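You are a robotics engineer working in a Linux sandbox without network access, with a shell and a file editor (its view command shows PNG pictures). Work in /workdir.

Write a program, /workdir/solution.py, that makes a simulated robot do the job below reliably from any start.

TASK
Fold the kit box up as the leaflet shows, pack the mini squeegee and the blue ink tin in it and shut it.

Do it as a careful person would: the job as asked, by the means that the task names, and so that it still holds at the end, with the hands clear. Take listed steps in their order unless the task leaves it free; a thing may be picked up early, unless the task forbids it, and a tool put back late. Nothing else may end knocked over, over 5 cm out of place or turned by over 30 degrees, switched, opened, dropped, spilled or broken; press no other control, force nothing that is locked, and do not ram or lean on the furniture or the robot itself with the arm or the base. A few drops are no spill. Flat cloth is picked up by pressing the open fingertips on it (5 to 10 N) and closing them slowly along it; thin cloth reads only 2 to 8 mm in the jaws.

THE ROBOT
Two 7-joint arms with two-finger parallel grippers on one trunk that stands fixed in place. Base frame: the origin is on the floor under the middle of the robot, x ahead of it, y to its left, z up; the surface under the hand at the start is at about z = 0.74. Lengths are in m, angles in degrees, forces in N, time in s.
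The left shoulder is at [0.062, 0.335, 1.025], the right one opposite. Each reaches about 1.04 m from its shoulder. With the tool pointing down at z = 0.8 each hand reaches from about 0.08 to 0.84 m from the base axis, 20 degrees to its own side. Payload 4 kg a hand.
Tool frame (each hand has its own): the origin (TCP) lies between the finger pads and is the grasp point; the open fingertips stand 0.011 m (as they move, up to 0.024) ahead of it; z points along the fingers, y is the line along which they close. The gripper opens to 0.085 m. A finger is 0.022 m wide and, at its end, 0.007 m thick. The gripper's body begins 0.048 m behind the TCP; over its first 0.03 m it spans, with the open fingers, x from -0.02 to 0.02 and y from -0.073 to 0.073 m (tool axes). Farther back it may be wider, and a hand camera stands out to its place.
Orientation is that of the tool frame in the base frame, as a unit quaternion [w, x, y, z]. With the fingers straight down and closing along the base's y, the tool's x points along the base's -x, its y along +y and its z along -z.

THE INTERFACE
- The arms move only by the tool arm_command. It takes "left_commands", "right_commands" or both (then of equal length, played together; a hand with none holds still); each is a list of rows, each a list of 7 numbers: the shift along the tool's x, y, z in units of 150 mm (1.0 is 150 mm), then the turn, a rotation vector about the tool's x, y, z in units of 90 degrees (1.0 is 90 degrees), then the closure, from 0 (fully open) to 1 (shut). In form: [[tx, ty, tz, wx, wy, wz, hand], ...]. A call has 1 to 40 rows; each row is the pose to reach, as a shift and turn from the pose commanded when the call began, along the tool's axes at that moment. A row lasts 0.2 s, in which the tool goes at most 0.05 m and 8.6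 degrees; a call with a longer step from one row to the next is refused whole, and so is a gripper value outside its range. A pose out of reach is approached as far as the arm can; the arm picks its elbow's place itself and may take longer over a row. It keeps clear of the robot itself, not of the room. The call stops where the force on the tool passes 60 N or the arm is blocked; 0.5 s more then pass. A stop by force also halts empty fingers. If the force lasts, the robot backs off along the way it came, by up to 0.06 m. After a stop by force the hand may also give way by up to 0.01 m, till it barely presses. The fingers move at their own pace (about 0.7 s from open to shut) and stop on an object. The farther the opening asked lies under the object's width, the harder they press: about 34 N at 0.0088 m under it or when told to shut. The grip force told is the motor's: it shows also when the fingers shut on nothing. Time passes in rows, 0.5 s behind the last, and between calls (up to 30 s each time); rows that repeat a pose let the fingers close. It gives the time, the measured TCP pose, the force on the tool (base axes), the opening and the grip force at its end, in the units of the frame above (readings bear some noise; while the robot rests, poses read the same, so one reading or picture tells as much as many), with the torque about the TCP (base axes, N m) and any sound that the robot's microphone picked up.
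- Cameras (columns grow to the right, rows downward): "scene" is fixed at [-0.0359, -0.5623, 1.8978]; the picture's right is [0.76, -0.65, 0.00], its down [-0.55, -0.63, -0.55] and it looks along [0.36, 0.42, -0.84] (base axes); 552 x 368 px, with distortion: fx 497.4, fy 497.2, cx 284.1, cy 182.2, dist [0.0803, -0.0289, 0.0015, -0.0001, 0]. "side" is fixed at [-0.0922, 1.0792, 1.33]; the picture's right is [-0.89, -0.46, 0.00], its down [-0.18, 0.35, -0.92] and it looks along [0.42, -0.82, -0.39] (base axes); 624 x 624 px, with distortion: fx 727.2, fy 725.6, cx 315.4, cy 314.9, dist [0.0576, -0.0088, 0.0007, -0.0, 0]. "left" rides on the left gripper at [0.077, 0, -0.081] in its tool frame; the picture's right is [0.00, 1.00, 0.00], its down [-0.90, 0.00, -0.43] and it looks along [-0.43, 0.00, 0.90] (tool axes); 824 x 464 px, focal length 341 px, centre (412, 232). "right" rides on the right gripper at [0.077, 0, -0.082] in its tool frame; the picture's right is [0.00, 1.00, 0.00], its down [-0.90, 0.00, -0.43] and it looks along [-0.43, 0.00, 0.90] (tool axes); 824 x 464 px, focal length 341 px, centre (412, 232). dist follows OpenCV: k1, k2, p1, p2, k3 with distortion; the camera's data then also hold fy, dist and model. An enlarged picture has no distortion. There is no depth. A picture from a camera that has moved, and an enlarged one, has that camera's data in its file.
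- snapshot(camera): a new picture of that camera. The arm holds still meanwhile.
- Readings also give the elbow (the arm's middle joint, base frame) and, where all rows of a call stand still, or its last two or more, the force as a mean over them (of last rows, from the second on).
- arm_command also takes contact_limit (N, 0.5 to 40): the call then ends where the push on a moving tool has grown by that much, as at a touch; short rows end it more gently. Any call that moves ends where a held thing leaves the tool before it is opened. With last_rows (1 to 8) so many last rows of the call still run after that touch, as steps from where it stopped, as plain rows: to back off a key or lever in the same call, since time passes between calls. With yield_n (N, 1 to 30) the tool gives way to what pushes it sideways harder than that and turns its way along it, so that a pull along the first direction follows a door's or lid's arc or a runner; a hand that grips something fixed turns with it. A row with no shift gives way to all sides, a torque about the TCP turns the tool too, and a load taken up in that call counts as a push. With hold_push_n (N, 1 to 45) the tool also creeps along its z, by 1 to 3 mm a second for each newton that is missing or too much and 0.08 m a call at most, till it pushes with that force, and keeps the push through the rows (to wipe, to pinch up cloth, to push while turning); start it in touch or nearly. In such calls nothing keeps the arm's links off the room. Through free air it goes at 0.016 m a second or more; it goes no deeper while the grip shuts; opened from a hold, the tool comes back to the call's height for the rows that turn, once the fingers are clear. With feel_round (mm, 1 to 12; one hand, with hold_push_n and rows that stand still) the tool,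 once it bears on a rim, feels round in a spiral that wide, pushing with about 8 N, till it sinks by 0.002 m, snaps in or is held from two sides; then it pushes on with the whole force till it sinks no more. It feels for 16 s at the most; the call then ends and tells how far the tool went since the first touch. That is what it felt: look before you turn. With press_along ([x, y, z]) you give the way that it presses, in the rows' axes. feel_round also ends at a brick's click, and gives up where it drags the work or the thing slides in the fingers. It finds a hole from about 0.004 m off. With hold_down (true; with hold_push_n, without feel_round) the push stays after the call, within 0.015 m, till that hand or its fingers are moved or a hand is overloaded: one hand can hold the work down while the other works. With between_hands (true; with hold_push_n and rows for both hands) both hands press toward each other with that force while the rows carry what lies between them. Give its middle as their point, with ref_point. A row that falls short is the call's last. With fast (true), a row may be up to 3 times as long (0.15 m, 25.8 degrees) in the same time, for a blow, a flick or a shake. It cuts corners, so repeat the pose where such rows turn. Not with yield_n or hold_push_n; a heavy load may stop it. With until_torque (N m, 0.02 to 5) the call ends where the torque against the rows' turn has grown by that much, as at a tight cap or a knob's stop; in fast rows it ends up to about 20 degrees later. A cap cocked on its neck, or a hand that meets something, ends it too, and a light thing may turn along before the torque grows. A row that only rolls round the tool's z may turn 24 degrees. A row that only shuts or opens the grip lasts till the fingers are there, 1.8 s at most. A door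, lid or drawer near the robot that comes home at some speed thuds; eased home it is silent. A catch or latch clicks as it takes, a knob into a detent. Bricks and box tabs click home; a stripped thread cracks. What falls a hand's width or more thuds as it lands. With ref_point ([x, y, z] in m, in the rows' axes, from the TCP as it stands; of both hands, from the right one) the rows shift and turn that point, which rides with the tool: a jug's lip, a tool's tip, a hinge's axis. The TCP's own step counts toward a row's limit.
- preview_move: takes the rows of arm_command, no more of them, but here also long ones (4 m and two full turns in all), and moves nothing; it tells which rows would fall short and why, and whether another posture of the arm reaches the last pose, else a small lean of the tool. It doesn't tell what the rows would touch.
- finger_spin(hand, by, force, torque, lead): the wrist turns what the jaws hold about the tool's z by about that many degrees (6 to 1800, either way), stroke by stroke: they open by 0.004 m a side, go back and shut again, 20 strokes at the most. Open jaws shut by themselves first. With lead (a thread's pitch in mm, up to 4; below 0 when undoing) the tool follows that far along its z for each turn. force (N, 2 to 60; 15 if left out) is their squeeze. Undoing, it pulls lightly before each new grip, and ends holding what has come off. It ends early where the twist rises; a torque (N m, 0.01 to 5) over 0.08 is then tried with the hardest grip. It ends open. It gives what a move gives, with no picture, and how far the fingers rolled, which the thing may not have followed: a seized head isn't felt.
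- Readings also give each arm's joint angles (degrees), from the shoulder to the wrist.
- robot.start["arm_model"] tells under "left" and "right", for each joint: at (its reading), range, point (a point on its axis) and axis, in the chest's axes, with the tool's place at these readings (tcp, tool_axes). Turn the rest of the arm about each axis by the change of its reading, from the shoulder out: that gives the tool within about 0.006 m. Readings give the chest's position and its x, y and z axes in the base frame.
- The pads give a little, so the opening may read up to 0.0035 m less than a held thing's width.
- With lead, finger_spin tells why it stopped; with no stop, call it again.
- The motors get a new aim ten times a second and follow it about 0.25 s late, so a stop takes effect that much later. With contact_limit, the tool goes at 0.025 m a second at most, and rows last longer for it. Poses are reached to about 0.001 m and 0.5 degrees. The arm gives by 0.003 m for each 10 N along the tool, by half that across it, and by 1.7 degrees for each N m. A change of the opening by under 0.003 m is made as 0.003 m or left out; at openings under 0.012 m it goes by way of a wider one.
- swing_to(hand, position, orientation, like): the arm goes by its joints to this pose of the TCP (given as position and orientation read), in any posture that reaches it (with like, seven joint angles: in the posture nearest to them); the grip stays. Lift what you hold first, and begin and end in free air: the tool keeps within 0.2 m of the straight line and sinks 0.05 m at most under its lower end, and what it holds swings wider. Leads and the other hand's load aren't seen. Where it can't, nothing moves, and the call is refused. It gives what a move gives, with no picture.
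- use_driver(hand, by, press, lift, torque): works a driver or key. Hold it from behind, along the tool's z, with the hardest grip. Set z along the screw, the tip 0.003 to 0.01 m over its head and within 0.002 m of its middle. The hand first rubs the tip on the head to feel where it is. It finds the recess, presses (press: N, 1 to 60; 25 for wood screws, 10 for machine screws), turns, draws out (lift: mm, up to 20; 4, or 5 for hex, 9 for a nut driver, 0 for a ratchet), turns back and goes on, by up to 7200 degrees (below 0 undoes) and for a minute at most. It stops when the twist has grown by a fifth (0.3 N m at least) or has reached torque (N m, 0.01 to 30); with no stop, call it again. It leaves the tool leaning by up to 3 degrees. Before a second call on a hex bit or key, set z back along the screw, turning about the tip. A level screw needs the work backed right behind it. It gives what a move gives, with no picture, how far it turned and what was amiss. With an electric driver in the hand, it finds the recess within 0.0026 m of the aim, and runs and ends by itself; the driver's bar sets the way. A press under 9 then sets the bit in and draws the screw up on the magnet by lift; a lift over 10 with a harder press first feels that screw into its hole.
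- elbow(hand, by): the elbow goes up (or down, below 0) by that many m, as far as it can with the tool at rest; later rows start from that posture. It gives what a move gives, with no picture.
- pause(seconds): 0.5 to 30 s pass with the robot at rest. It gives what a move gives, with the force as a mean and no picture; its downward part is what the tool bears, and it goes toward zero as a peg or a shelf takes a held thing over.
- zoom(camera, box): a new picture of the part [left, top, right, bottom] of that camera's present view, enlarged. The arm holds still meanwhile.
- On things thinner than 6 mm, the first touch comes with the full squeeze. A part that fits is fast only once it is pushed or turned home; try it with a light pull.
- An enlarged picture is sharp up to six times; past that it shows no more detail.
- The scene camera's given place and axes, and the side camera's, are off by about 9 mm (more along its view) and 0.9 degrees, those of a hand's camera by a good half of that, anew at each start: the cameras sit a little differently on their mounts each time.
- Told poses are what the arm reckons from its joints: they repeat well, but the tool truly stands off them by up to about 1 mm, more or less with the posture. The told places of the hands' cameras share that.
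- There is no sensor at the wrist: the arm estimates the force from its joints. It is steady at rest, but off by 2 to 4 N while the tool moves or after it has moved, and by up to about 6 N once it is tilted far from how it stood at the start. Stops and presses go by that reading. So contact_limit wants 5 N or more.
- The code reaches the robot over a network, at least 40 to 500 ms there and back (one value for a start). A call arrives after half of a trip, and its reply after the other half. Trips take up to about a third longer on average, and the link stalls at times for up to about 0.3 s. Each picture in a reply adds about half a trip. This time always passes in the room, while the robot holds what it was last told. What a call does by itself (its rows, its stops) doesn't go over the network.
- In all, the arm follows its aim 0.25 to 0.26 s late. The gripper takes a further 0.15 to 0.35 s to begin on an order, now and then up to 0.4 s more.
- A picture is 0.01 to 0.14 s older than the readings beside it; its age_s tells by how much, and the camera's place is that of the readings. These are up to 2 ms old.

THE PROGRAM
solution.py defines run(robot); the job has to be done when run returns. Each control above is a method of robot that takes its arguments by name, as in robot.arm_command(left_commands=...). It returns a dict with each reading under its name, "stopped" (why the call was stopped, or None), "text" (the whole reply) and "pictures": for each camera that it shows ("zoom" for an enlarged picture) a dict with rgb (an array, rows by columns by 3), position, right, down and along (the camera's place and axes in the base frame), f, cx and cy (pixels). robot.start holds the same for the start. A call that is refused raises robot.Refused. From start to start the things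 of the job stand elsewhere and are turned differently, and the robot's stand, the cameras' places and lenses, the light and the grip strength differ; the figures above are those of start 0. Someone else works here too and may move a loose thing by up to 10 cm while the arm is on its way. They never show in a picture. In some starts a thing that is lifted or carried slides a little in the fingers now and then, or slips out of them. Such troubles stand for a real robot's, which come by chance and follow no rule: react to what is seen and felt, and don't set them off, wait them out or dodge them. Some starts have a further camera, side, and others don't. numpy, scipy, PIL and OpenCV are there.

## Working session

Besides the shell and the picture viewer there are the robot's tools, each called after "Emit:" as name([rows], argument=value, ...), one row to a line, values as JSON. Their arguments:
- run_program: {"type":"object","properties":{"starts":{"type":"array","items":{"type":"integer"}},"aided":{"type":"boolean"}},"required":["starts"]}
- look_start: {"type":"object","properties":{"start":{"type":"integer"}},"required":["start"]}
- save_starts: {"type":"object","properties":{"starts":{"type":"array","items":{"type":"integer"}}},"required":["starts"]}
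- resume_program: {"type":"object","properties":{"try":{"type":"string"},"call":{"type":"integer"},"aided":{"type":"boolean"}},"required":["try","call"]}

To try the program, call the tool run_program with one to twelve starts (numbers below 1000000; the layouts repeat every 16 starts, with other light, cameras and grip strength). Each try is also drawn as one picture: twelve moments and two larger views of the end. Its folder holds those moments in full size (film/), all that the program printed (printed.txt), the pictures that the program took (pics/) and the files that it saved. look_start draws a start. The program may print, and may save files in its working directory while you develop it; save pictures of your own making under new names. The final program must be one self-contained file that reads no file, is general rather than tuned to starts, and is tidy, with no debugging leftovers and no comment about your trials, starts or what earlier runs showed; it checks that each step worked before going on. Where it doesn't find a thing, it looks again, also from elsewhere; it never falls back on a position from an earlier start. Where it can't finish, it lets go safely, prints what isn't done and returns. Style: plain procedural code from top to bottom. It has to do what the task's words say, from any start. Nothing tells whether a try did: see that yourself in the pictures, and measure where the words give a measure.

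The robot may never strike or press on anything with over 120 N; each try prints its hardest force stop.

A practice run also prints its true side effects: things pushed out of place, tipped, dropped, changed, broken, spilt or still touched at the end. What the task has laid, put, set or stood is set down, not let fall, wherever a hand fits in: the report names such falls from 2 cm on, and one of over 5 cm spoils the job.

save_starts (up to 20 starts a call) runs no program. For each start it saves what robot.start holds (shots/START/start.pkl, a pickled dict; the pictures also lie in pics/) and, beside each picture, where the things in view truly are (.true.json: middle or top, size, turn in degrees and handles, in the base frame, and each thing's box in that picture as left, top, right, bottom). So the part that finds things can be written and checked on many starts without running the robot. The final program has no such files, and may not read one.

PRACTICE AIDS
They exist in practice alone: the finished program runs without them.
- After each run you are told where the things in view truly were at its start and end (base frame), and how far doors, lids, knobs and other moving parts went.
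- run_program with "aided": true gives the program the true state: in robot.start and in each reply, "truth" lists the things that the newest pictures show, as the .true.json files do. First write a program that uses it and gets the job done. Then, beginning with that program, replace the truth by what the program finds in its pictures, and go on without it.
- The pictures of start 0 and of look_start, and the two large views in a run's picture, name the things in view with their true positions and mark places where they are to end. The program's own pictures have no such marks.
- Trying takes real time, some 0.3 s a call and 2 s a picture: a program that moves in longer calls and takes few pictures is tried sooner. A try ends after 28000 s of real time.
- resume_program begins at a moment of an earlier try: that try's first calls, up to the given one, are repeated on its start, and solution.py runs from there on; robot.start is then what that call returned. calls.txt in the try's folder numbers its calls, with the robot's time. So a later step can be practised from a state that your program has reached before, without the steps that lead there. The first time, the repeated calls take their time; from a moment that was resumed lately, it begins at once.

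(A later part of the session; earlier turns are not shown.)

```bash
cd /workdir && cat src/p3_see.py src/p4_place.py
```

```text
# ---------------------------------------------------------------- seeing

MAP_X, MAP_Y = np.arange(120.0, 860, 4), np.arange(-600.0, 700, 4)
MAP = np.dstack(np.meshgrid(MAP_X, MAP_Y, indexing='ij'))
FINGER_SHAPE = np.array([(100, 265), (190, 265), (275, 350), (412, 400), (412, 464), (150, 464), (100, 360)])


def look(hand):
    """A hand camera's view. Its warmth, log(red / blue), is high on card and low on the table."""
    picture = S.robot.snapshot(camera=hand)['pictures'][hand]
    red, green, blue = cv2.split(cv2.GaussianBlur(picture['rgb'].astype(np.float32), (0, 0), 1) + 4)
    return dict(hand=hand, warmth=np.log(red / blue), redness=np.log(red / green),
                light=np.maximum(red, blue), position=1000 * np.array(picture['position']),
                axes=np.c_[picture['right'], picture['down'], picture['along']],
                f=picture['f'], centre=np.array([picture['cx'], picture['cy']]) - 0.5)


def project(view, points, mounts=None):
    """Pixels and depths of points. A mount is a camera's shift and turn from its told place."""
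    mount = (mounts or S.mounts)[view['hand']]
    local = ((points - view['position']) @ view['axes'] - mount[:3]) \
        @ Rotation.from_rotvec(np.radians(mount[3:])).as_matrix()
    depth = np.maximum(local[..., 2], 1)
    return view['centre'] + view['f'] * local[..., :2] / depth[..., None], depth


def read(image, pixels, outside=np.nan, order=1):
    return map_coordinates(image, [pixels[..., 1], pixels[..., 0]], order=order, cval=outside)


def top_view(view, image, grid, height=0, outside=np.nan):
    """The image's values on a level grid of points."""
    points = np.dstack([grid, np.full(grid.shape[:2], TABLE + height)])
    return read(image, project(view, points)[0], outside)


def learn_card(view):
    """The card's colour in this camera, found by its contrast with the table."""
    middle = MAP[40:140, 60:300]
    warmth, redness = top_view(view, view['warmth'], middle), top_view(view, view['redness'], middle)
    card = abs(warmth - np.nanpercentile(warmth, 25) - 0.8) < 0.2
    if card.sum() < 300:
        return False
    S.card[view['hand']] = dict(warmth=np.median(warmth[card]), redness=np.median(redness[card]))
    return True


def tint(view, kind):
    return view[kind] - S.card[view['hand']][kind]


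def kinds(view):
    """1 where the picture shows card, -1 where it shows the table, 0 elsewhere."""
    warmth = tint(view, 'warmth')
    return ((abs(warmth - 0.13) < 0.3) * 1.0 - (warmth < -0.57)) * (view['light'] > 42)


def silhouette_points(view, box, mounts=None):
    """The model's outer edge in a view: panels, points of the blank, pixels, normals and depths."""
    mask = np.zeros(view['warmth'].shape, np.uint8)
    for face in panel_faces(box):
        corners = np.clip(project(view, face, mounts)[0], -1e5, 1e5)
        cv2.fillPoly(mask, [np.round(8 * corners).astype(np.int32)], 1, shift=3)
    (pixels, depth), (ahead, _), (above, _) = [
        project(view, placed(box, OWNERS, SAMPLES + step), mounts) for step in (0, WAYS, 1.5 * UP)]
    index = np.tile(np.arange(len(pixels)), 2)
    across = unit(ahead - pixels)[:, ::-1] * [1, -1]
    normal = np.vstack([across, -across])
    face = np.sign(((above - pixels)[index] * normal).sum(1, keepdims=True))
    edge = pixels[index] + face * (above - pixels)[index]
    bare = np.all([read(mask, edge + k * normal, 1, 0) == 0 for k in (2.5, 4, 6, 9)], 0) & (depth[index] > 40)
    index = index[bare]
    return OWNERS[index], SAMPLES[index] + 1.5 * face[bare] * UP, edge[bare], normal[bare], depth[index]


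def agreement(views, box, mounts=None):
    """How many points of the model's outer edge the views bear out, and how many they deny."""
    good = bad = 0
    for view in views:
        _, _, edge, normal, _ = silhouette_points(view, box, mounts)
        inside, outside = read(kinds(view), np.array([edge - 4 * normal, edge + 4 * normal]), 0, 0)
        good += ((inside > 0) & (outside < 0)).sum()
        bad += ((inside < 0) | (outside > 0)).sum()
    return good, bad


def edge_matches(view, box, mounts, reach):
    """Pair points of the model's outer edge with the nearest step from card to table."""
    owners, points, edge, normal, depth = silhouette_points(view, box, mounts)
    steps = np.arange(-reach - 4, reach + 5)
    line = edge[:, None] + steps[:, None] * normal[:, None]
    level, kind = read(tint(view, 'warmth'), line) + 0.38, read(kinds(view), line, 0, 0)
    before, after = level[:, 4:-5], level[:, 5:-4]
    found = (before > 0) & (after <= 0) & (kind[:, :-9] > 0) & (kind[:, 9:] < 0)
    offset = np.where(found, steps[4:-5] + before / np.maximum(before - after, 1e-6), np.inf)
    offset = offset[np.arange(len(offset)), abs(offset).argmin(1)]
    hit = np.isfinite(offset)
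    target = edge[hit] + offset[hit, None] * normal[hit]
    return view, owners[hit], points[hit], target, normal[hit] / np.hypot(0.5, 170 / depth[hit, None])


def fit_box(views, box, calibrate=False):
    """Fit the box's place and its bent creases, and if asked the cameras' mounts, to the views."""
    names = ['x', 'y', 'yaw'] + [name for name in PANELS if box.get(name)]
    prior = np.r_[[box[name] for name in names], np.zeros(12 * calibrate)]
    spread = np.r_[20, 20, 5, [3] * (len(names) - 3), np.tile([3, 3, 4, 0.3, 0.3, 0.3], 2 * calibrate)]

    def unpack(x):
        return {**box, **dict(zip(names, x))}, dict(zip(HANDS, x[-12:].reshape(2, 6))) if calibrate else S.mounts

    def costs(x, matches, scale):
        model, mounts = unpack(x)
        miss = np.concatenate([((project(view, placed(model, owners, points), mounts)[0] - target) * weight).sum(1)
                               for view, owners, points, target, weight in matches])
        return np.r_[np.sign(miss) * scale * np.sqrt(np.log1p((miss / scale) ** 2)), (x - prior) / spread]

    x = prior
    for reach, scale in ((28, 10), (16, 5), (10, 3), (6, 1.5), (5, 1.5)):
        matches = [edge_matches(view, *unpack(x), reach) for view in views]
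        x = least_squares(costs, x, args=(matches, scale), x_scale=spread, max_nfev=12).x
    return unpack(x)


def search_box(views, box, span, yaws):
    """The place, within span of the box's, where its panels best cover the card in the views."""
    images = [cv2.GaussianBlur(np.where(kinds(view) < 0, -3, kinds(view)), (0, 0), 3) for view in views]
    middles = np.array([np.r_[np.mean(panel[3], 0), 1.5] for panel in PANELS.values()])
    inner = (SAMPLES + 10 * unit(middles[OWNERS] - SAMPLES))[::5]
    steps = np.arange(-span, span + 1, 12.0)
    shifts = np.array([(x, y, 0) for x in steps for y in steps])
    best = (-np.inf, box)
    for yaw in yaws:
        points = placed({**box, 'yaw': yaw}, OWNERS[::5], inner) + shifts[:, None]
        score = sum(read(image, project(view, points)[0], 0, 0).sum(1) for view, image in zip(views, images))
        if score.max() > best[0]:
            x, y, _ = shifts[score.argmax()]
            best = (score.max(), {**box, 'x': box['x'] + x, 'y': box['y'] + y, 'yaw': yaw})
    return best[1]


def convincing(views, box, mounts=None):
    good, bad = agreement(views, box, mounts)
    return good >= 25 and good > 2.5 * bad


def bend_seen(views, box, name, expected, angles):
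    """The angle of a crease that suits the views best; the expected one where they can't tell."""
    def merit(angle):
        good, bad = agreement(views, {**box, name: angle})
        return good - bad - 0.06 * abs(angle - expected)
    return max(angles, key=merit)


def locate(hand, expected=None):
    """Look at the box and update its place and the creases in expected, which were just worked."""
    for attempt in range(3):
        views = [look(hand)]
        start = {**S.box, **(expected or {})}
        for search in (False, True):
            box = search_box(views, start, 120, start['yaw'] + np.arange(-30, 31, 5)) if search else start
            for _ in range(2 if expected else 1):
                for name, angle in (expected or {}).items():
                    box = {**box, name: bend_seen(views, box, name, angle, np.arange(-40, 130, 4))}
                box = fit_box(views, box)[0]
            if convincing(views, box):
                S.box = box
                return views[0]
        move({hand: [shifted(hand, 70, 85)]})
    raise GiveUp('the box is not to be seen where it was')


def sight(name, views, around, span, floor=0):
    """An item's place (x, y, direction of its length) near a point, if a view shows it whole."""
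    length, width, height = ITEMS[name]
    step = 1.0 if span < 200 else 2.0
    steps = np.arange(-span, span, step)
    grid = np.dstack(np.meshgrid(steps + around[0], steps + around[1], indexing='ij'))
    best = (24, None)
    for view in views:
        if name == TIN:
            colour = tint(view, 'warmth') < -1.05
        else:
            colour = (tint(view, 'warmth') > 0.05) & (tint(view, 'redness') > 0.14)
        mask = top_view(view, 1.0 * colour * (view['light'] > 30), grid, floor + height / 2, 0) > 0.5
        mask = cv2.morphologyEx(np.uint8(mask & (grid[..., 0] > S.edge)), cv2.MORPH_CLOSE, np.ones((3, 3)))
        for contour in cv2.findContours(mask, cv2.RETR_EXTERNAL, cv2.CHAIN_APPROX_SIMPLE)[0]:
            (column, line), (a, b), angle = cv2.minAreaRect(contour)
            misfit = abs(step * max(a, b) - length) + abs(step * min(a, b) - width)
            if name == SQUEEGEE:
                misfit += 30 * max(0, 0.8 - cv2.contourArea(contour) / max(a * b, 1))
            if misfit < best[0]:
                best = (misfit, np.r_[grid[0, 0] + step * np.array([line, column]), (90 * (a > b) - angle) % 180])
    return best[1]


def footprint(box):
    """The map's cells under the box."""
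    mask = np.zeros(MAP.shape[:2], np.uint8)
    for face in panel_faces(box):
        cv2.fillPoly(mask, [np.round((face[:, 1::-1] - MAP[0, 0, ::-1]) / 4).astype(np.int32)], 1)
    return mask > 0


def distance_from(cells):
    return 4 * cv2.distanceTransform(np.uint8(~cells), cv2.DIST_L2, 5)


def at_cell(image, point):
    return float(read(image, (np.asarray(point)[1::-1] - MAP[0, 0, ::-1])[None] / 4, 0)[0])


def map_table(views):
    """Where the bare table shows, and what has been seen at all, past the open fingers."""
    bare, seen = np.zeros((2, *MAP.shape[:2]), bool)
    for view in views:
        fingers = np.zeros(view['warmth'].shape, np.uint8)
        for side in (-1, 1):
            cv2.fillPoly(fingers, [np.int32(FINGER_SHAPE * [side, 1] + [view['centre'][0], 0])], 1)
        warmth = top_view(view, np.where(fingers, np.nan, tint(view, 'warmth')), MAP)
        bare |= warmth < -0.55
        seen |= np.isfinite(warmth)
    return bare, seen


# ---------------------------------------------------------------- finding things and making room

def look_from(hand, x, y, height):
    """A view from above, the camera on the hand's outer side."""
    travel({hand: upright(x, y, height, 90 if hand == 'left' else -90)})
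    return look(hand)


def find_blank(views):
    for view in views:
        learn_card(view)
    if len(S.card) < 2:
        return False
    starts = [search_box(views, dict(x=460, y=150, yaw=0, mirror=mirror), 264, np.arange(-90, 90, 6))
              for mirror in (1, -1)]
    fits = [fit_box(views, start, True) for start in starts]
    S.box, mounts = max(fits, key=lambda fit: np.subtract(*agreement(views, *fit)))
    return convincing(views, S.box, mounts)


def survey():
    """Find the blank, the items, the table's edge and what stands behind; calibrate both cameras."""
    travel({'left': upright(490, 380, 300, 90), 'right': upright(490, -350, 300, -90)})
    views = [look('left'), look('right'), look_from('right', 480, -70, 300)]
    if not find_blank(views):
        views += [look_from('left', 500, 560, 320), look_from('right', 460, 100, 320)]
        if not find_blank(views):
            raise GiveUp('the flat box is not to be seen')

    y = to_base([0, 58, 0])[1]
    close = []
    for spread, height, azimuth in ((210, 190, 0), (190, 140, 90)):
        travel({'left': upright(460, y + spread, height, azimuth),
                'right': upright(460, y - spread, height, -azimuth)}, 190)
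        close += [look(hand) for hand in HANDS]
    S.box, S.mounts = fit_box(views + close, S.box, True)
    if not convincing(views + close, S.box):
        raise GiveUp('the flat box has not the shape that the leaflet shows')

    bare, seen = map_table(views + close)
    middle = abs(MAP_Y - 100) < 400
    S.edge = MAP_X[np.argmax(bare[:, middle].sum(1) > 0.25 * middle.sum())]
    for name in ITEMS:
        S.items[name] = sight(name, views + close, (480, -50), 480)
    for name in ITEMS:
        if S.items[name] is None:
            search_item(name)
    free = bare | (distance_from(footprint(S.box)) < 10)
    for name, item in S.items.items():
        free |= np.linalg.norm(MAP - item[:2], axis=2) < ITEMS[name][0] / 2 + 20
    S.room = distance_from(cv2.morphologyEx(np.uint8(~free), cv2.MORPH_OPEN, np.ones((9, 9))) > 0)
    behind = seen & ~free & (MAP[..., 0] > S.edge + 300)
    S.clearance = distance_from(cv2.morphologyEx(np.uint8(behind), cv2.MORPH_OPEN, np.ones((9, 9))) > 0)


def work_place():
    """Between the arms, with room for a finger at the table's edge and for a hand at the leaflet."""
    blocked = (S.clearance[:, abs(MAP_Y - 40) < 200] == 0).any(1)
    behind = MAP_X[np.argmax(blocked)] if blocked.any() else MAP_X[-1]
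    return {**S.box, 'x': max(S.edge + 175, min(behind - 205, 470)), 'y': 0, 'yaw': 0}


def slide_way(goal):
    """Places of the blank as it is first squared up about its middle and then drawn sideways."""
    def middle(box):
        return (box_axes(box) @ [0, 58, 0])[:2] + [box['x'], box['y']]
    corners = [np.r_[middle(S.box), S.box['yaw']], np.r_[middle(goal)[0], middle(S.box)[1], 0], np.r_[middle(goal), 0]]
    way = [S.box]
    for a, b in zip(corners, corners[1:]):
        count = int(np.linalg.norm((b - a) * [1, 1, 3]) / 12) + 1
        for x, y, yaw in np.linspace(a, b, count + 1)[1:]:
            x, y = np.array([x, y]) - middle({**goal, 'x': 0, 'y': 0, 'yaw': yaw})
            way.append({**goal, 'x': x, 'y': y, 'yaw': yaw})
    return way


def make_room(boxes):
    """Set aside each item that lies where the blank or the fingers at its edges will be."""
    gap = distance_from(np.any([footprint(box) for box in boxes], 0))
    for name in (TIN, SQUEEGEE):
        radius = np.hypot(*ITEMS[name][:2]) / 2 if name == SQUEEGEE else ITEMS[name][0] / 2
        for attempt in range(5):
            if at_cell(gap, S.items[name]) > radius + 18:
                break
            if attempt == 4:
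                raise GiveUp(f'the {name} stays in the way')
            hand = pick_up(name, 30)
            reach = np.linalg.norm(MAP - shoulder(hand), axis=2)
            apart = np.linalg.norm(MAP - S.items[TIN if name == SQUEEGEE else SQUEEGEE][:2], axis=2)
            margin = np.min([gap - radius - 35, S.room - radius - 35, S.clearance - 110,
                             apart - 120, reach - 290, 660 - reach], 0)
            cost = np.linalg.norm(MAP - S.items[name][:2], axis=2) + 50 * np.maximum(0, -margin)
            spot = MAP[np.unravel_index(cost.argmin(), cost.shape)]
            put_down(hand, name, spot, 0, 0, 30)


def slide_blank(goal):
    """Draw the flat blank to the work place under two fingertips."""
    grips = {S.front: np.array([0, -100, 3]), S.rear: np.array([0, 190, 3])}
    for attempt in range(4):
        off = np.array([S.box['x'] - goal['x'], S.box['y'] - goal['y'], 4 * S.box['yaw']])
        if np.linalg.norm(off) < 10 + 4 * attempt:
            return
        axes = {}
        for hand, point in grips.items():
            out = to_base(point)[:2] - shoulder(hand)
            lean = np.clip(np.linalg.norm(out), 300, 660) - np.linalg.norm(out)
            axes[hand] = turn([-out[1], out[0], 0], lean / 5.5) @ aim(-90 if hand == S.front else 90)
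        travel({hand: pose(point + 110 * UP, axes[hand], 85) for hand, point in grips.items()})
        locate(S.rear)
        travel({hand: pose(point + 12 * UP, axes[hand]) for hand, point in grips.items()}, 100)
        for hand, point in grips.items():
            touch(hand, pose(point - 10 * UP, axes[hand]))
        ways = {hand: [(S.aim[hand][0] - to_base(point) + box_axes(box) @ point + [box['x'], box['y'], TABLE - 12],
                        axes[hand], 0) for box in slide_way(goal)] for hand, point in grips.items()}
        move({hand: way[:1] * 3 + way for hand, way in ways.items()}, 16)
        move({hand: [shifted(hand, 25)] for hand in grips})
        S.box = goal
        travel({S.front: over_front(), S.rear: over_back()})
        locate(S.rear)
    raise GiveUp('the blank does not slide to the work place')


# ---------------------------------------------------------------- handling the items

def search_item(name):
    """Look for an item from above where it was last, then all over the table."""
    places = [(480, -200), (480, -400), (480, 0), (400, -100), (580, -300), (450, 150)]
    if S.items[name] is not None:
        places.insert(0, np.clip(S.items[name][:2] - [0, 40], [450, -450], [550, 150]))
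    stand_by('left')
    for x, y in places:
        found = sight(name, [look_from('right', x, y, 280)], (x, y + 100), 400)
        if found is not None:
            S.items[name] = found
            return
    raise GiveUp(f'the {name} is not to be seen')


def in_box(item):
    u, v, _ = to_box(np.r_[item[:2], TABLE])
    return bool(S.box.get('inner')) and abs(u) < 86 and abs(v) < 72


def grasp_azimuth(hand, name):
    """The wrist's turn that keeps the jaws off the other item and the camera off the leaflet."""
    item, neighbour = S.items[name], S.items[TIN if name == SQUEEGEE else SQUEEGEE]
    out = item[:2] - shoulder(hand)

    def cost(azimuth):
        twist = abs((azimuth - np.degrees(np.arctan2(out[1], out[0])) + 180) % 360 - 180)
        camera = item[:2] + 90 * np.array([cos(azimuth), sin(azimuth)])
        jaws = item[:2] + np.outer([-45, 45], [-sin(azimuth), cos(azimuth)])
        return (twist / 10 + max(0, twist - 130) + 2 * max(0, 55 - at_cell(S.clearance, camera))
                + 2 * max(0, 75 - np.linalg.norm(jaws - neighbour[:2], axis=1).min()))

    if name == TIN and in_box(item):
        return S.box['yaw'] + 90 * np.sign(out[1])
    return min([item[2], item[2] + 180] if name == SQUEEGEE else range(0, 360, 15), key=cost)


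def pick_up(name, lift):
    """Grip an item across its width and raise it; gives the hand that holds it."""
    width = ITEMS[name][1]
    for _ in range(7):
        item = S.items[name]
        hand = 'right' if 246 < np.linalg.norm(item[:2] - shoulder('right')) < 690 else 'left'
        if np.linalg.norm(S.aim[other(hand)][0][:2] - item[:2]) < 380:
            stand_by(other(hand))
        wide = width + (14 if in_box(item) else 26)
        travel({hand: upright(*item[:2], 100, grasp_azimuth(hand, name), wide)})
        seen = sight(name, [look(hand)], item, 170)
        if seen is None:
            search_item(name)
            continue
        S.items[name] = seen
        if np.linalg.norm(seen[:2] - item[:2]) > 15 or name == SQUEEGEE and abs(sin(seen[2] - item[2])) > 0.2:
            continue
        floor = 3 * (at_cell(distance_from(footprint(S.box)), seen) < 1)
        position, axes, _ = upright(*seen[:2], floor + 4, grasp_azimuth(hand, name), width)
        travel({hand: (position + 22 * UP, axes, wide)}, 100)
        if not touch(hand, (position, axes, wide), 8, 4):
            move({hand: [shifted(hand, 0, width - 10)]})
            if abs(opening(hand) - width) < 7 and not move({hand: [shifted(hand, lift)]}, 20) \
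                    and abs(opening(hand) - width) < 7:
                S.load = (hand, name, lift + floor)
                return hand
        move({hand: [shifted(hand, 0, wide)]})
        move({hand: [shifted(hand, 90)]})
    raise GiveUp(f'the {name} does not stay in the jaws')


def put_down(hand, name, spot, azimuth, floor, height):
    """Carry the held item to a spot, set it down till it touches, and see where it lies."""
    width = ITEMS[name][1]
    position, axes, _ = upright(*spot, floor + 4, azimuth, width)
    above = position + (height - floor) * UP
    lost = move({hand: way_over(hand, (above, axes, width - 10), height)}, 25, 6)
    if not lost and opening(hand) > width - 7:
        held = sight(name, [look(hand)], spot, 100, height)
        if held is not None and np.linalg.norm(held[:2] - spot) < 35:
            position[:2] += spot - held[:2]
        lost = move({hand: [(position + (height - floor) * UP, axes, width - 10),
                            (position + 16 * UP, axes, width - 10)]}, 15)
        if not lost:
            touch(hand, (position - 6 * UP, axes, width - 10), 6, 3)
    S.load = None
    S.items[name] = np.r_[tool(hand)[0][:2], azimuth]
    move({hand: [shifted(hand, 0, width + 12)]})
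    move({hand: [shifted(hand, TABLE + 135 - S.aim[hand][0][2])]}, 25)
    seen = sight(name, [look(hand)], S.items[name], 170, floor)
    if seen is None:
        search_item(name)
    else:
        S.items[name] = seen
```

```bash
cd /workdir && cat src/p5_fold.py src/p6_shut.py src/dev.py build.py
```

```text
# ---------------------------------------------------------------- folding

def over_front():
    return pose((0, -170, 130), aim(-90), 85)


def over_back():
    return pose((0, 170, 130), aim(90), 85)


def over_lid():
    return pose((0, 320, 140), aim(90), 85)


def hold(hand, point, axes, width, push=40, finger=(0, 0), depth=0):
    """Press the box down at a point; the other hand's camera watches where it ends up."""
    def at(rise):
        return pose(np.array(point) + rise * UP, axes, width, finger, depth)
    for _ in range(3):
        travel({hand: at(130 - point[2])})
        locate(other(hand))
        travel({hand: at(18)})
        touch(hand, at(-8))
        if abs(fingertip(hand, width)[2] - to_box(at(0)[0] + tip_offset(axes, width, (0, 0)))[2]) < 9:
            press_down(hand, push)
            locate(other(hand))
            return
    raise GiveUp('no hold on the card')


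def lift_edge(hand, crease, out, length, axes, first=24):
    """Raise a flat panel to about 70 degrees.

    One finger presses on the cut edge and drags it up by friction; the bent panel then stays
    a little off the table, so the fingertip can get under it and sweep it up.
    """
    def at(distance, height):
        return pose((*(np.array(crease) + np.array(out) * distance), height), axes, 70, out)

    def distance_now():
        return (fingertip(hand, 70, out)[:2] - crease) @ out

    travel({hand: at(length + 5, 18)})
    touch(hand, at(length + 5, -6), 6, 2)
    floor = fingertip(hand, 70, out)[2] - 0.3
    move({hand: [at(length + 3, floor), at(length - 6.5, floor)]}, 4)
    edge = distance_now() - length
    lag = np.clip((6.5 + edge) * 9 / max(force(hand)[:2] @ out, 1), 6, 11)
    move({hand: [at(edge + (length - lag) * cos(a), floor + length * sin(a)) for a in np.linspace(0, first, 7)]}, 7)
    edge = np.clip(distance_now() - length * cos(first), edge - 1.5, edge)
    under = [at(length + 3, floor + length * sin(first - 4)), at(length + 5, floor + 1), at(edge + length - 5, floor + 1)]
    sweep = [at(edge + (length - np.interp(a, [10, 40], [5, 3])) * cos(a), floor + length * sin(a) - 5)
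             for a in range(10, 71, 5)]
    move({hand: under + sweep}, 7)


def overbend(hand, name, crease, out, length, radius, peak, dwell):
    """Bend a side panel far past upright and keep it there, so that it springs back upright."""
    axes = aim(90, 4 * out[0])

    def at(angle, gap=0):
        distance = radius * cos(angle) + 1.5 * sin(angle)
        height = 1.5 + (radius + gap) * sin(angle) - 1.5 * cos(angle) + 0.6 * gap
        return pose((*(np.array(crease) + np.array(out) * distance), height), axes, 70, out)

    def angle_now():
        point = fingertip(hand, 70, out)
        distance, height = (point[:2] - crease) @ out, point[2] - 1.5
        return np.degrees(np.arctan2(height, distance) + np.arcsin(1.5 / np.hypot(distance, height)))

    if S.box.get(name, 0) < 35:
        lift_edge(hand, crease, out, length, axes)
    else:
        travel({hand: at(S.box[name] - 25)})
        move({hand: [at(a) for a in np.arange(S.box[name] - 20, 90, 8)] + [at(90)]}, 7)
    asked = peak + 4
    move({hand: [at(a) for a in np.linspace(90, asked, 10)]}, 7)
    for _ in range(3):
        if angle_now() > peak - 2 or force(hand)[2] > 24:
            break
        asked += min(10, 1.8 * (peak - angle_now()))
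        move({hand: [at(asked)]}, 3)
    wait(dwell)
    move({hand: [at(a, 4) for a in np.linspace(peak, 80, 6)] + [at(55, 10)]}, 15)


def raise_sides():
    travel({S.front: over_front(), S.rear: over_back()})
    for s in (-1, 1):
        hold(S.front, (-22 * s, -48, 3), aim(-90, 0, -40), 42)
        for attempt in range(4):
            overbend(S.rear, ('side', s), (86.4 * s, 30), (s, 0), 58.3, 44, 151 + 2 * attempt, 14)
            travel({S.rear: over_back()})
            locate(S.rear, {('side', s): 89, ('ear', s, 1): -16, ('ear', s, -1): -16})
            if 80 < S.box['side', s] < 105:
                break
        else:
            raise GiveUp('a side does not stay up')


def sweep_ear(hand, s, t):
    """Push an ear round its upright crease with the shut fingers, well past square, and wait."""
    def at(angle, height=10, gap=0):
        normal, along = np.array([s * cos(angle), t * sin(angle)]), np.array([-s * sin(angle), t * cos(angle)])
        half = max(abs(normal) @ [12.5, 7.5], abs(normal) @ [6.5, 11])
        point = np.array([87 * s, 68.3 * t]) + 48 * along + (half + 1.5 + gap) * normal
        lean = (12 * s * np.clip(1.5 * cos(angle), -1, 1), t * np.interp(angle, [-20, 90], [3, 10]))
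        return pose((*point, height), aim(90 * t, *lean))

    start = min(S.box['ear', s, t], -10) - 28
    travel({hand: at(start, 18, 8)}, 100)
    move({hand: [at(a) for a in np.linspace(start, 150, 21)]}, 10)
    wait(10)
    move({hand: [at(a) for a in np.linspace(150, 70, 8)] + [at(70, 100)]}, 15)


def fold_ears():
    for hand, t, viewpoint in ((S.rear, 1, over_back), (S.front, -1, over_front)):
        if hand == S.front:
            travel({hand: over_front()})
            hold(S.rear, (0, 35, 3), aim(180, 0, 35), 0, 35)
        todo = (1, -1)
        for _ in range(3):
            for s in todo:
                sweep_ear(hand, s, t)
            travel({hand: viewpoint()})
            locate(hand, {('ear', s, t): 86 for s in todo})
            todo = [s for s in todo if S.box['ear', s, t] < 45]
            if not todo:
                break
        else:
            raise GiveUp('an ear does not stay in')


def inner_wall_point(front, inner, distance, behind=0):
    """A point of the inner wall, with the front wall and the inner wall at these slopes."""
    top = (front + inner) / 2
    v = 71.6 + 58.3 * cos(front) + 6.7 * cos(top) + distance * cos(inner) + behind * sin(inner)
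    w = 1.5 + 58.3 * sin(front) + 6.7 * sin(top) + distance * sin(inner) - behind * cos(inner)
    return np.array([0, -v, w])


def raise_front():
    """Lift the inner wall, pinch it and carry it up, so that the front wall follows."""
    hand, out = S.front, (0, -1)
    for _ in range(4):
        lift_edge(hand, (0, -133.3), out, 59.5, aim(0, 0, -4), 36)
        move({hand: [pose((0, -133.3 - d, w), aim(0, 0, -4), 70, out) for d, w in ((10, 48), (3, 42))]}, 7)
        for width in (70, 55, 40, 25, 12):
            move({hand: [pose(inner_wall_point(0, 90, 36, 1.5), aim(0), width, out)] * 2})
        move({hand: [pose(inner_wall_point(0, 90, 36), aim(0))] * 5})
        if opening(hand) > 1.2:
            move({hand: [pose(inner_wall_point(a, 90, 36), aim(0)) for a in range(5, 91, 5)]}, 10)
            wait(5)
            move({hand: [pose(inner_wall_point(a, 90, 36), aim(0)) for a in range(85, 59, -5)]}, 10)
        move({hand: [shifted(hand, 0, 60)]})
        move({hand: [shifted(hand, 45)]})
        travel({hand: pose((0, -190, 170), aim(0), 85)}, 160)
        locate(hand, {'front': 48, 'top': 8, 'inner': 20})
        if S.box['front'] > 25:
            return
    raise GiveUp('the front wall does not come up')


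def roll_inner_wall():
    """Push the inner wall over, squeeze it against the front wall and press its tabs home."""
    hand = S.front

    def at(point, lean, width, depth=0):
        return pose(point, aim(0, 0, -lean), width, (0, 1), depth)

    def pinch(inner, lean, extra=0):
        v = -64.9 + 30 * sin(inner - 90) - 1.5 * cos(inner - 90)
        w = 59.8 + 30 * cos(inner - 90) + 1.5 * sin(inner - 90)
        return at((0, v, w), lean, (v + 73.1) / cos(lean) + extra)

    travel({hand: at((0, -150, 95), 30, 85, 6.5)})
    move({hand: [at(inner_wall_point(front, inner, 30, 1.5), 30, 85, np.interp(inner, [140, 170], [6.5, 0]))
                 for front, inner in ((50, 75), (62, 95), (72, 115), (80, 135), (85, 155), (88, 170), (89, 180))]}, 7)
    move({hand: [pinch(180, 30, extra) for extra in (35, 30, 25, 20, 15, 10, 5, 0, 0, 0)]}, 7)
    for stage in (((190, 29), (200, 27), (210, 25), (220, 22), (230, 19), (240, 15)),
                  ((248, 11), (255, 6), (262, 3)), ((270, 0),)):
        move({hand: [pinch(inner, lean) for inner, lean in stage for _ in range(2)]}, 4, 3)
    move({hand: [shifted(hand, 0, 0)] * 4})
    move({hand: [shifted(hand, 0, 18)] * 2})
    move({hand: [pose((45, -68.3, 22), aim(0), 18)]}, 10)
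    move({hand: [pose((45, -68.3, 22), aim(0), 8)] * 3})

    travel({S.rear: pose((-40, -66, 80), aim(180, -10, 35))}, 100)
    for height in (57, 51, 46, 42, 38):
        move({S.rear: [pose((-40, -66, height), aim(180, -10, 35))]}, 3)
        if fingertip(S.rear)[2] < 60 and force(S.rear)[2] > 30 or force(S.rear)[2] > 44:
            break
    move({S.rear: [pose((-40, -50, 120), aim(180, -10, 35))]})
    travel({S.rear: over_back()})
    move({hand: [shifted(hand, 0, 34)]})
    move({hand: [shifted(hand, 70)]})


def fold_front():
    raise_front()
    for _ in range(3):
        roll_inner_wall()
        travel({S.front: over_front()})
        locate(S.front, {'front': 90, 'top': 90, 'inner': 90})
        if S.box['front'] > 82:
            S.box.update({'top': 90, 'inner': 90})
            return
        S.box.update({'top': 30, 'inner': 70})
        hold(S.rear, (0, 35, 3), aim(180, 0, 35), 0, 35)
    raise GiveUp('the tabs of the inner wall do not hold in their slots')


def raise_wings():
    travel({S.rear: over_lid()})
    for s in (-1, 1):
        hold(S.front, (-22 * s, 158, 3), aim(-90, 0, -28), 42)
        for attempt in range(4):
            overbend(S.rear, ('wing', s), (82 * s, 218), (s, 0), 49, 38, 163 + attempt, 10)
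            travel({S.rear: over_lid()})
            locate(S.rear, {('wing', s): 99})
            if 92 < S.box['wing', s] < 120:
                break
        else:
            raise GiveUp('a wing of the lid does not stay up')


def raise_flap():
    """Fold the flap only just past square: its spring is what keeps the lid shut."""
    hold(S.front, (0, 30, 3), aim(-90, 0, -15), 42)
    for _ in range(4):
        def at(distance, height):
            return pose((0, 262.6 + distance, height), aim(0, 0, 4), 70, (0, 1))
        lift_edge(S.rear, (0, 262.6), (0, 1), 49.4, aim(0, 0, 4))
        move({S.rear: [at(8, 40), at(-2, 38), at(-8, 38)]}, 7)
        wait(3)
        move({S.rear: [at(1, 40), at(20, 40), at(45, 40), at(45, 80)]}, 15)
        travel({S.rear: over_lid()})
        locate(S.rear, {'flap': 58})
        if S.box['flap'] > 40:
            return
    raise GiveUp('the flap of the lid does not stay up')


# ---------------------------------------------------------------- packing and shutting

def lies_well(name):
    """Whether an item lies inside the box, clear of where the wings and the flap come down."""
    item = S.items[name]
    u, v, _ = to_box(np.r_[item[:2], TABLE])
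    slant = item[2] - S.box['yaw']
    half_u, half_v = (26, 26) if name == TIN else (45 * abs(cos(slant)) + 21 * abs(sin(slant)),
                                                   45 * abs(sin(slant)) + 21 * abs(cos(slant)))
    return abs(u) + half_u < 74 and (5 if name == SQUEEGEE else -56) < v - half_v and v + half_v < 60


def pack(name, v, azimuth):
    for _ in range(4):
        hand = pick_up(name, 75)
        put_down(hand, name, to_base([0, v, 0])[:2], S.box['yaw'] + azimuth * (1 if hand == 'right' else -1), 3, 75)
        if lies_well(name):
            return
    raise GiveUp(f'the {name} does not come to lie in the box')


def pack_items():
    travel({S.front: over_front()})
    locate(S.front)
    pack(SQUEEGEE, 31, 0)
    pack(TIN, -24, 90)


def lid_point(back, lid, distance, behind=1.5):
    """A point of the lid, with the back wall and the lid bent by these angles."""
    slope = back + lid
    return np.array([0, 71.6 + 58 * cos(back) + distance * cos(slope) + behind * sin(slope),
                     1.5 + 58 * sin(back) + distance * sin(slope) - behind * cos(slope)])


def lid_pose(point, lean=4, width=85, depth=0, back=0):
    return pose(point, aim(0, 0, lean), width, (0, 1), depth, back)


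def lift_lid():
    """Drag the lid's end up by friction, then lay the finger under it."""
    hand = S.rear
    travel({hand: lid_pose((0, 312, 24))})
    move({hand: [lid_pose((0, 262.6 + 50 * cos(a), 50 * sin(a) - 15)) for a in range(45, 86, 10)]
          + [lid_pose((0, 266, 30)), lid_pose((0, 266, 8))]}, 7)
    touch(hand, lid_pose((0, 266, -10)), 14, 2)
    floor = fingertip(hand, 85, (0, 1))[2] - 0.3
    move({hand: [lid_pose((0, 266, floor)), lid_pose((0, 257, floor))]}, 4)
    edge = fingertip(hand, 85, (0, 1))[1] - 264.1
    move({hand: [lid_pose((0, 129.6 + edge + 128.5 * cos(a), floor + 134.5 * sin(a))) for a in range(0, 25, 3)]}, 8)
    move({hand: [lid_pose(lid_point(back, lid, distance), lean, back=up) for back, lid, distance, lean, up in
                 ((1, 25, 128, 18, 2), (2, 26, 128, 32, 3), (4, 27, 128, 46, 6), (5, 27, 129, 58, 10))]}, 6, 6)
    move({hand: [lid_pose(lid_point(back, 27, distance), 60) for back, distance in ((7, 118), (12, 105), (18, 93))]}, 6, 6)


def swing_lid():
    """One finger pushes the lid over while the other tucks the flap in behind the front wall."""
    hand, width = S.rear, 62

    def tuck(back, lid, flap):
        slope = back + lid + flap
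        point = lid_point(back, lid, 133, 0) + [0, 28 * cos(slope) + 1.5 * sin(slope), 28 * sin(slope) - 1.5 * cos(slope)]
        lean = 180 - back - lid - np.degrees(np.arcsin((28 * sin(flap) - 1.5 * cos(flap) + 1.5) / width))
        return pose(point, aim(0, 0, lean), width, (0, -1))

    move({hand: [lid_pose(lid_point(back, lid, 93), lean) for back, lid, lean in (
        (25, 27, 60), (35, 29, 58), (45, 31, 54), (60, 37, 50), (72, 43, 47), (82, 49, 45), (88, 54, 45), (90, 57, 45))]}, 8)
    move({hand: [lid_pose(lid_point(90, 57, 93), 45, narrower) for narrower in (80, 74, 68, width, width)]}, 8)
    move({hand: [lid_pose(lid_point(90, 57, 93), 16, width)]})
    for stage in (((90, 57, 55), (88, 59, 70), (86, 61, 85)), ((84, 63, 100), (84, 63, 118)),
                  ((85, 69, 120), (86, 76, 120), (86, 80, 118))):
        move({hand: [tuck(*angles) for angles in stage]}, 5, 4)
    hinge = lid_point(88, 78, 0)
    distance = (fingertip(hand, width, (0, 1)) - hinge) @ (lid_point(88, 78, 1) - hinge)
    move({hand: [lid_pose(lid_point(88, 78, distance), lean, width + wider)
                 for lean, wider in ((-7, 5), (0, 10), (25, 10))]}, 5, 5)
    move({hand: [lid_pose(lid_point(90, lid, distance - 6.5), 20, width + 10, 6.5) for lid in (78, 82, 86, 89, 91.5)]}, 3)
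    wait(12)
    move({hand: [shifted(hand, 10)]}, 3)


def shut_lid():
    for _ in range(3):
        travel({S.front: over_front(), S.rear: over_lid()})
        hold(S.front, (-55, -70, 60), aim(180, 0, -72), 0, 35, (0, -1), 6.5)
        if S.box.get('back', 0) < 20:
            lift_lid()
        swing_lid()
        travel({S.rear: pose((0, 90, 170), aim(90), 85)}, 170)
        travel({S.front: pose((0, -260, 170), aim(-90), 85)})
        wait(5)
        S.box.update({'back': 90, 'flap': 88})
        locate(S.rear, {'lid': 90, 'back': 90})
        if S.box['back'] + S.box['lid'] > 175:
            return
    raise GiveUp('the lid does not stay shut')


def clear_hands():
    """Set down what is still held, let go of the card and take both hands up and away."""
    if S.load:
        hand, name, _ = S.load
        touch(hand, shifted(hand, TABLE + 18 - S.aim[hand][0][2]), 6, 4)
        move({hand: [shifted(hand, 0, ITEMS[name][1] + 12)]})
    for hand in HANDS:
        if hand not in S.pressing and opening(hand) < 20:
            move({hand: [shifted(hand, 0, 25)]})
        stand_by(hand)


def prepare():
    survey()
    S.front, S.rear = ('right', 'left') if S.box['mirror'] > 0 else ('left', 'right')
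    goal = work_place()
    make_room(slide_way(goal))
    slide_blank(goal)


STEPS = (('finding the things and making room', prepare), ('raising the sides', raise_sides),
         ('folding the ears in', fold_ears), ('locking the front wall', fold_front),
         ('raising the wings', raise_wings), ('raising the flap', raise_flap),
         ('packing the squeegee and the tin', pack_items), ('shutting the lid', shut_lid))


def run(robot):
    S.robot, S.reply, S.clicks, S.load, S.edge = robot, robot.start, 0, None, 0
    S.aim = {hand: (*tool(hand), 85) for hand in HANDS}
    S.mounts = {hand: np.zeros(6) for hand in HANDS}
    S.pressing, S.card, S.items = set(), {}, {}
    for number, (_, step) in enumerate(STEPS):
        try:
            step()
        except (GiveUp, robot.Refused) as trouble:
            print(f'Stopped: {trouble}. Not done:', '; '.join(what for what, _ in STEPS[number:]) + '.')
            break
    else:
        print('The box is folded, packed and shut.')
    try:
        clear_hands()
    except (GiveUp, robot.Refused) as trouble:
        print(f'The hands could not be taken fully away: {trouble}.')


# ================================================================ development only
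import pickle, zlib, base64, sys, traceback
np.set_printoptions(suppress=True, precision=1, linewidth=220)
_LOG = open('log.txt', 'w'); _CALLS = open('moves.txt', 'w'); _T = {}; _SEEN = {}; _N = [0]; _V = []
def log(*a): print('%3d t=%.0f' % (_N[0], S.reply['t']), *a, file=_LOG, flush=True)
class _Robot:
    def __init__(s, r): s.r = r; s.start = r.start; s.Refused = r.Refused
    def __getattr__(s, name):
        def call(**kw):
            r = getattr(s.r, name)(**kw); _N[0] += 1
            if r.get('truth') is not None and name == 'snapshot':
                x = r['truth']; _T.clear(); _T.update({y['name']: y for y in (x['things'] if isinstance(x, dict) else x)})
                _V.append((_N[0], kw['camera']))
            if name == 'arm_command':
                f = sys._getframe(1); who = []
                while f and len(who) < 6: who.append('%s:%d' % (f.f_code.co_name, f.f_lineno)); f = f.f_back
                who = ' '.join(w for w in who if w.split(':')[0] not in ('move', 'run', '_run', '<module>', 'go', 'prepare', '_run_code'))[:44]
                ex = [l.replace('out of reach, approached as far as the arm can','OOR')[:150] for l in r['text'].split('\n') if l and not l.startswith(('t:', 'left_', 'right_', 'chest', 'left joints allow', 'right joints allow', 'stops so far')) and 'by as much as was asked' not in l and 'left the tool' not in l]
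                if ex: log('>>', who, ex)
                for h in HANDS:
                    if h + '_commands' in kw:
                        p = 1000 * np.array(r[h + '_position']); ok = hasattr(S, 'box')
                        print(_N[0], r['t'], who, h, to_box(p) if ok else p, box_axes(S.box).T @ r[h + '_contact_force'] if ok else '', round(1000 * r[h + '_gripper_width'], 1), np.round(r[h + '_joint angles']).astype(int), (r['stopped'] or '')[-0:50], file=_CALLS, flush=True)
            return r
        return call
def _true_name(n):
    lr = lambda s: 'left' if s * S.box['mirror'] < 0 else 'right'
    if isinstance(n, str): return 'kit box ' + dict(front='front wall', top='wall top', inner='inner wall', back='back wall', lid='lid', flap='lid flap', base='')[n]
    return 'kit box ' + {'side': '%s side' % lr(n[1]), 'wing': '%s lid wing' % lr(n[1]), 'ear': '%s %s ear' % (lr(n[1]), 'back' if n[-1] > 0 else 'front')}[n[0]]
def _short(n): return n if isinstance(n, str) else n[0][0] + ''.join('+' if k > 0 else '-' for k in n[1:])
def compare(tag):
    out = []
    piv = {'': (0, 0), ' left side': (-86.4, 0), ' right side': (86.4, 0), ' front wall': (0, -71.6), ' back wall': (0, 71.6)}
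    if abs(_T.get('kit box back wall', {}).get('now', 9)) < 2:
        piv[' lid'] = (0, 129.6)
        if abs(_T.get('kit box lid', {}).get('now', 9)) < 2: piv.update({' lid flap': (0, 262.6), ' left lid wing': (-82, 196.3), ' right lid wing': (82, 196.3)})
    A = [(np.array(_T['kit box' + n]['pivot' if n else 'centre'][:2]) * 1000, q) for n, q in piv.items() if 'kit box' + n in _T]
    if len(A) >= 3:
        Q = np.array([q for _, q in A], float); A = np.array([a for a, _ in A]); a = A - A.mean(0); q = Q - Q.mean(0)
        yaw = np.degrees(np.arctan2((q[:, 0] * a[:, 1] - q[:, 1] * a[:, 0]).sum(), (q * a).sum())); c = A.mean(0) - turn(UP, yaw)[:2, :2] @ Q.mean(0)
        out.append('err %.1f %.1f %.1f' % (S.box['x'] - c[0], S.box['y'] - c[1], (S.box['yaw'] - yaw + 90) % 180 - 90))
    for n in PANELS:
        t = _T.get(_true_name(n), {}).get('now'); e = S.box.get(n, 0); old = _SEEN.get(n, (0, 0))
        if abs(e - old[0]) > 2.5 or t is not None and abs(t - old[1]) > 2.5:
            out.append('%s=%.0f/%s' % (_short(n), e, '?' if t is None else '%.0f' % t)); _SEEN[n] = (e, old[1] if t is None else t)
    log(tag, '(%.1f %.1f %.1f)' % (S.box['x'], S.box['y'], S.box['yaw']), *out)
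def _state(): return {k: (np.uint8(np.clip(v, 0, 255)) if k in ('room', 'clearance') else v) for k, v in vars(S).items() if k not in ('robot', 'reply')}
_locate, _sight, _survey, _look, _run = locate, sight, survey, look, run
_PICS = []
def look(hand):
    v = _look(hand); _PICS.append((_N[0], hand, pickle.dumps((getattr(S, 'box', None), S.mounts, S.card)), dict(_T)))
    pickle.dump(_PICS, open('looks.pkl', 'wb')); return v
def locate(hand, expected=None):
    v = _locate(hand, expected); compare('%-12s %s' % (sys._getframe(1).f_code.co_name, '%d/%d' % agreement([v], S.box))); return v
def sight(name, views, around, span, floor=0):
    r = _sight(name, views, around, span, floor); t = _T.get(name)
    log('sight', name[-3:], sys._getframe(1).f_code.co_name, r, '' if t is None or r is None else 'err %s z=%.0f tilt=%s' % (np.r_[r[:2] - 1000 * np.array(t['centre'][:2]), (name != TIN) * ((r[2] - t['yaw'] + 90) % 180 - 90)], 1000 * t['centre'][2] - 740, t.get('tilt')))
    return r
def survey():
    _survey(); compare('survey'); log('edge', S.edge, 'work', work_place()['x'], 'mirror', S.box['mirror'], S.mounts)
    cv2.imwrite('map.png', np.hstack([np.uint8(np.clip(m * 2, 0, 255))[::-1, ::-1] for m in (S.room, S.clearance)]))
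def _wrap(k, step):
    def go():
        if k < FIRST or k > LAST: return
        if k == FIRST and STATE:
            vars(S).update(pickle.loads(zlib.decompress(base64.b64decode(STATE)))); S.room = S.room.astype(float); S.clearance = S.clearance.astype(float)
        pickle.dump((_N[0], _state()), open('state%d.pkl' % k, 'wb')); log('STEP', k, step.__name__)
        step()
        pickle.dump((_N[0], _state()), open('state%d.pkl' % (k + 1), 'wb'))
    return go
STEPS = tuple((w, _wrap(k, s)) for k, (w, s) in enumerate(STEPS))
def run(robot):
    _N[0] = CALL0
    try: _run(_Robot(robot))
    except Exception: traceback.print_exc(file=sys.stdout); raise
    log('END clicks', S.clicks)
"""build.py [final | LAST | RUN START FIRST LAST]"""
import sys,glob,pickle,zlib,base64
code=''.join(open(f).read() for f in sorted(glob.glob('src/p[0-9]_*.py')))
a=sys.argv[1:]
if a!=['final']:
    first,last,state,call=0,99,'',0
    if len(a)==1: last=int(a[0])
    if len(a)==4:
        first,last=int(a[2]),int(a[3]); d='runs/%03d_start%s'%(int(a[0]),a[1])
        call,st=pickle.load(open(f'{d}/state{first}.pkl','rb')); state=base64.b64encode(zlib.compress(pickle.dumps(st),9)).decode(); print('resume',d[5:],'call',call)
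    code+=open('src/dev.py').read()+f'FIRST, LAST, CALL0 = {first}, {last}, {call}\nSTATE = "{state}"\n'
open('solution.py','w').write(code); compile(code,'solution.py','exec')
```

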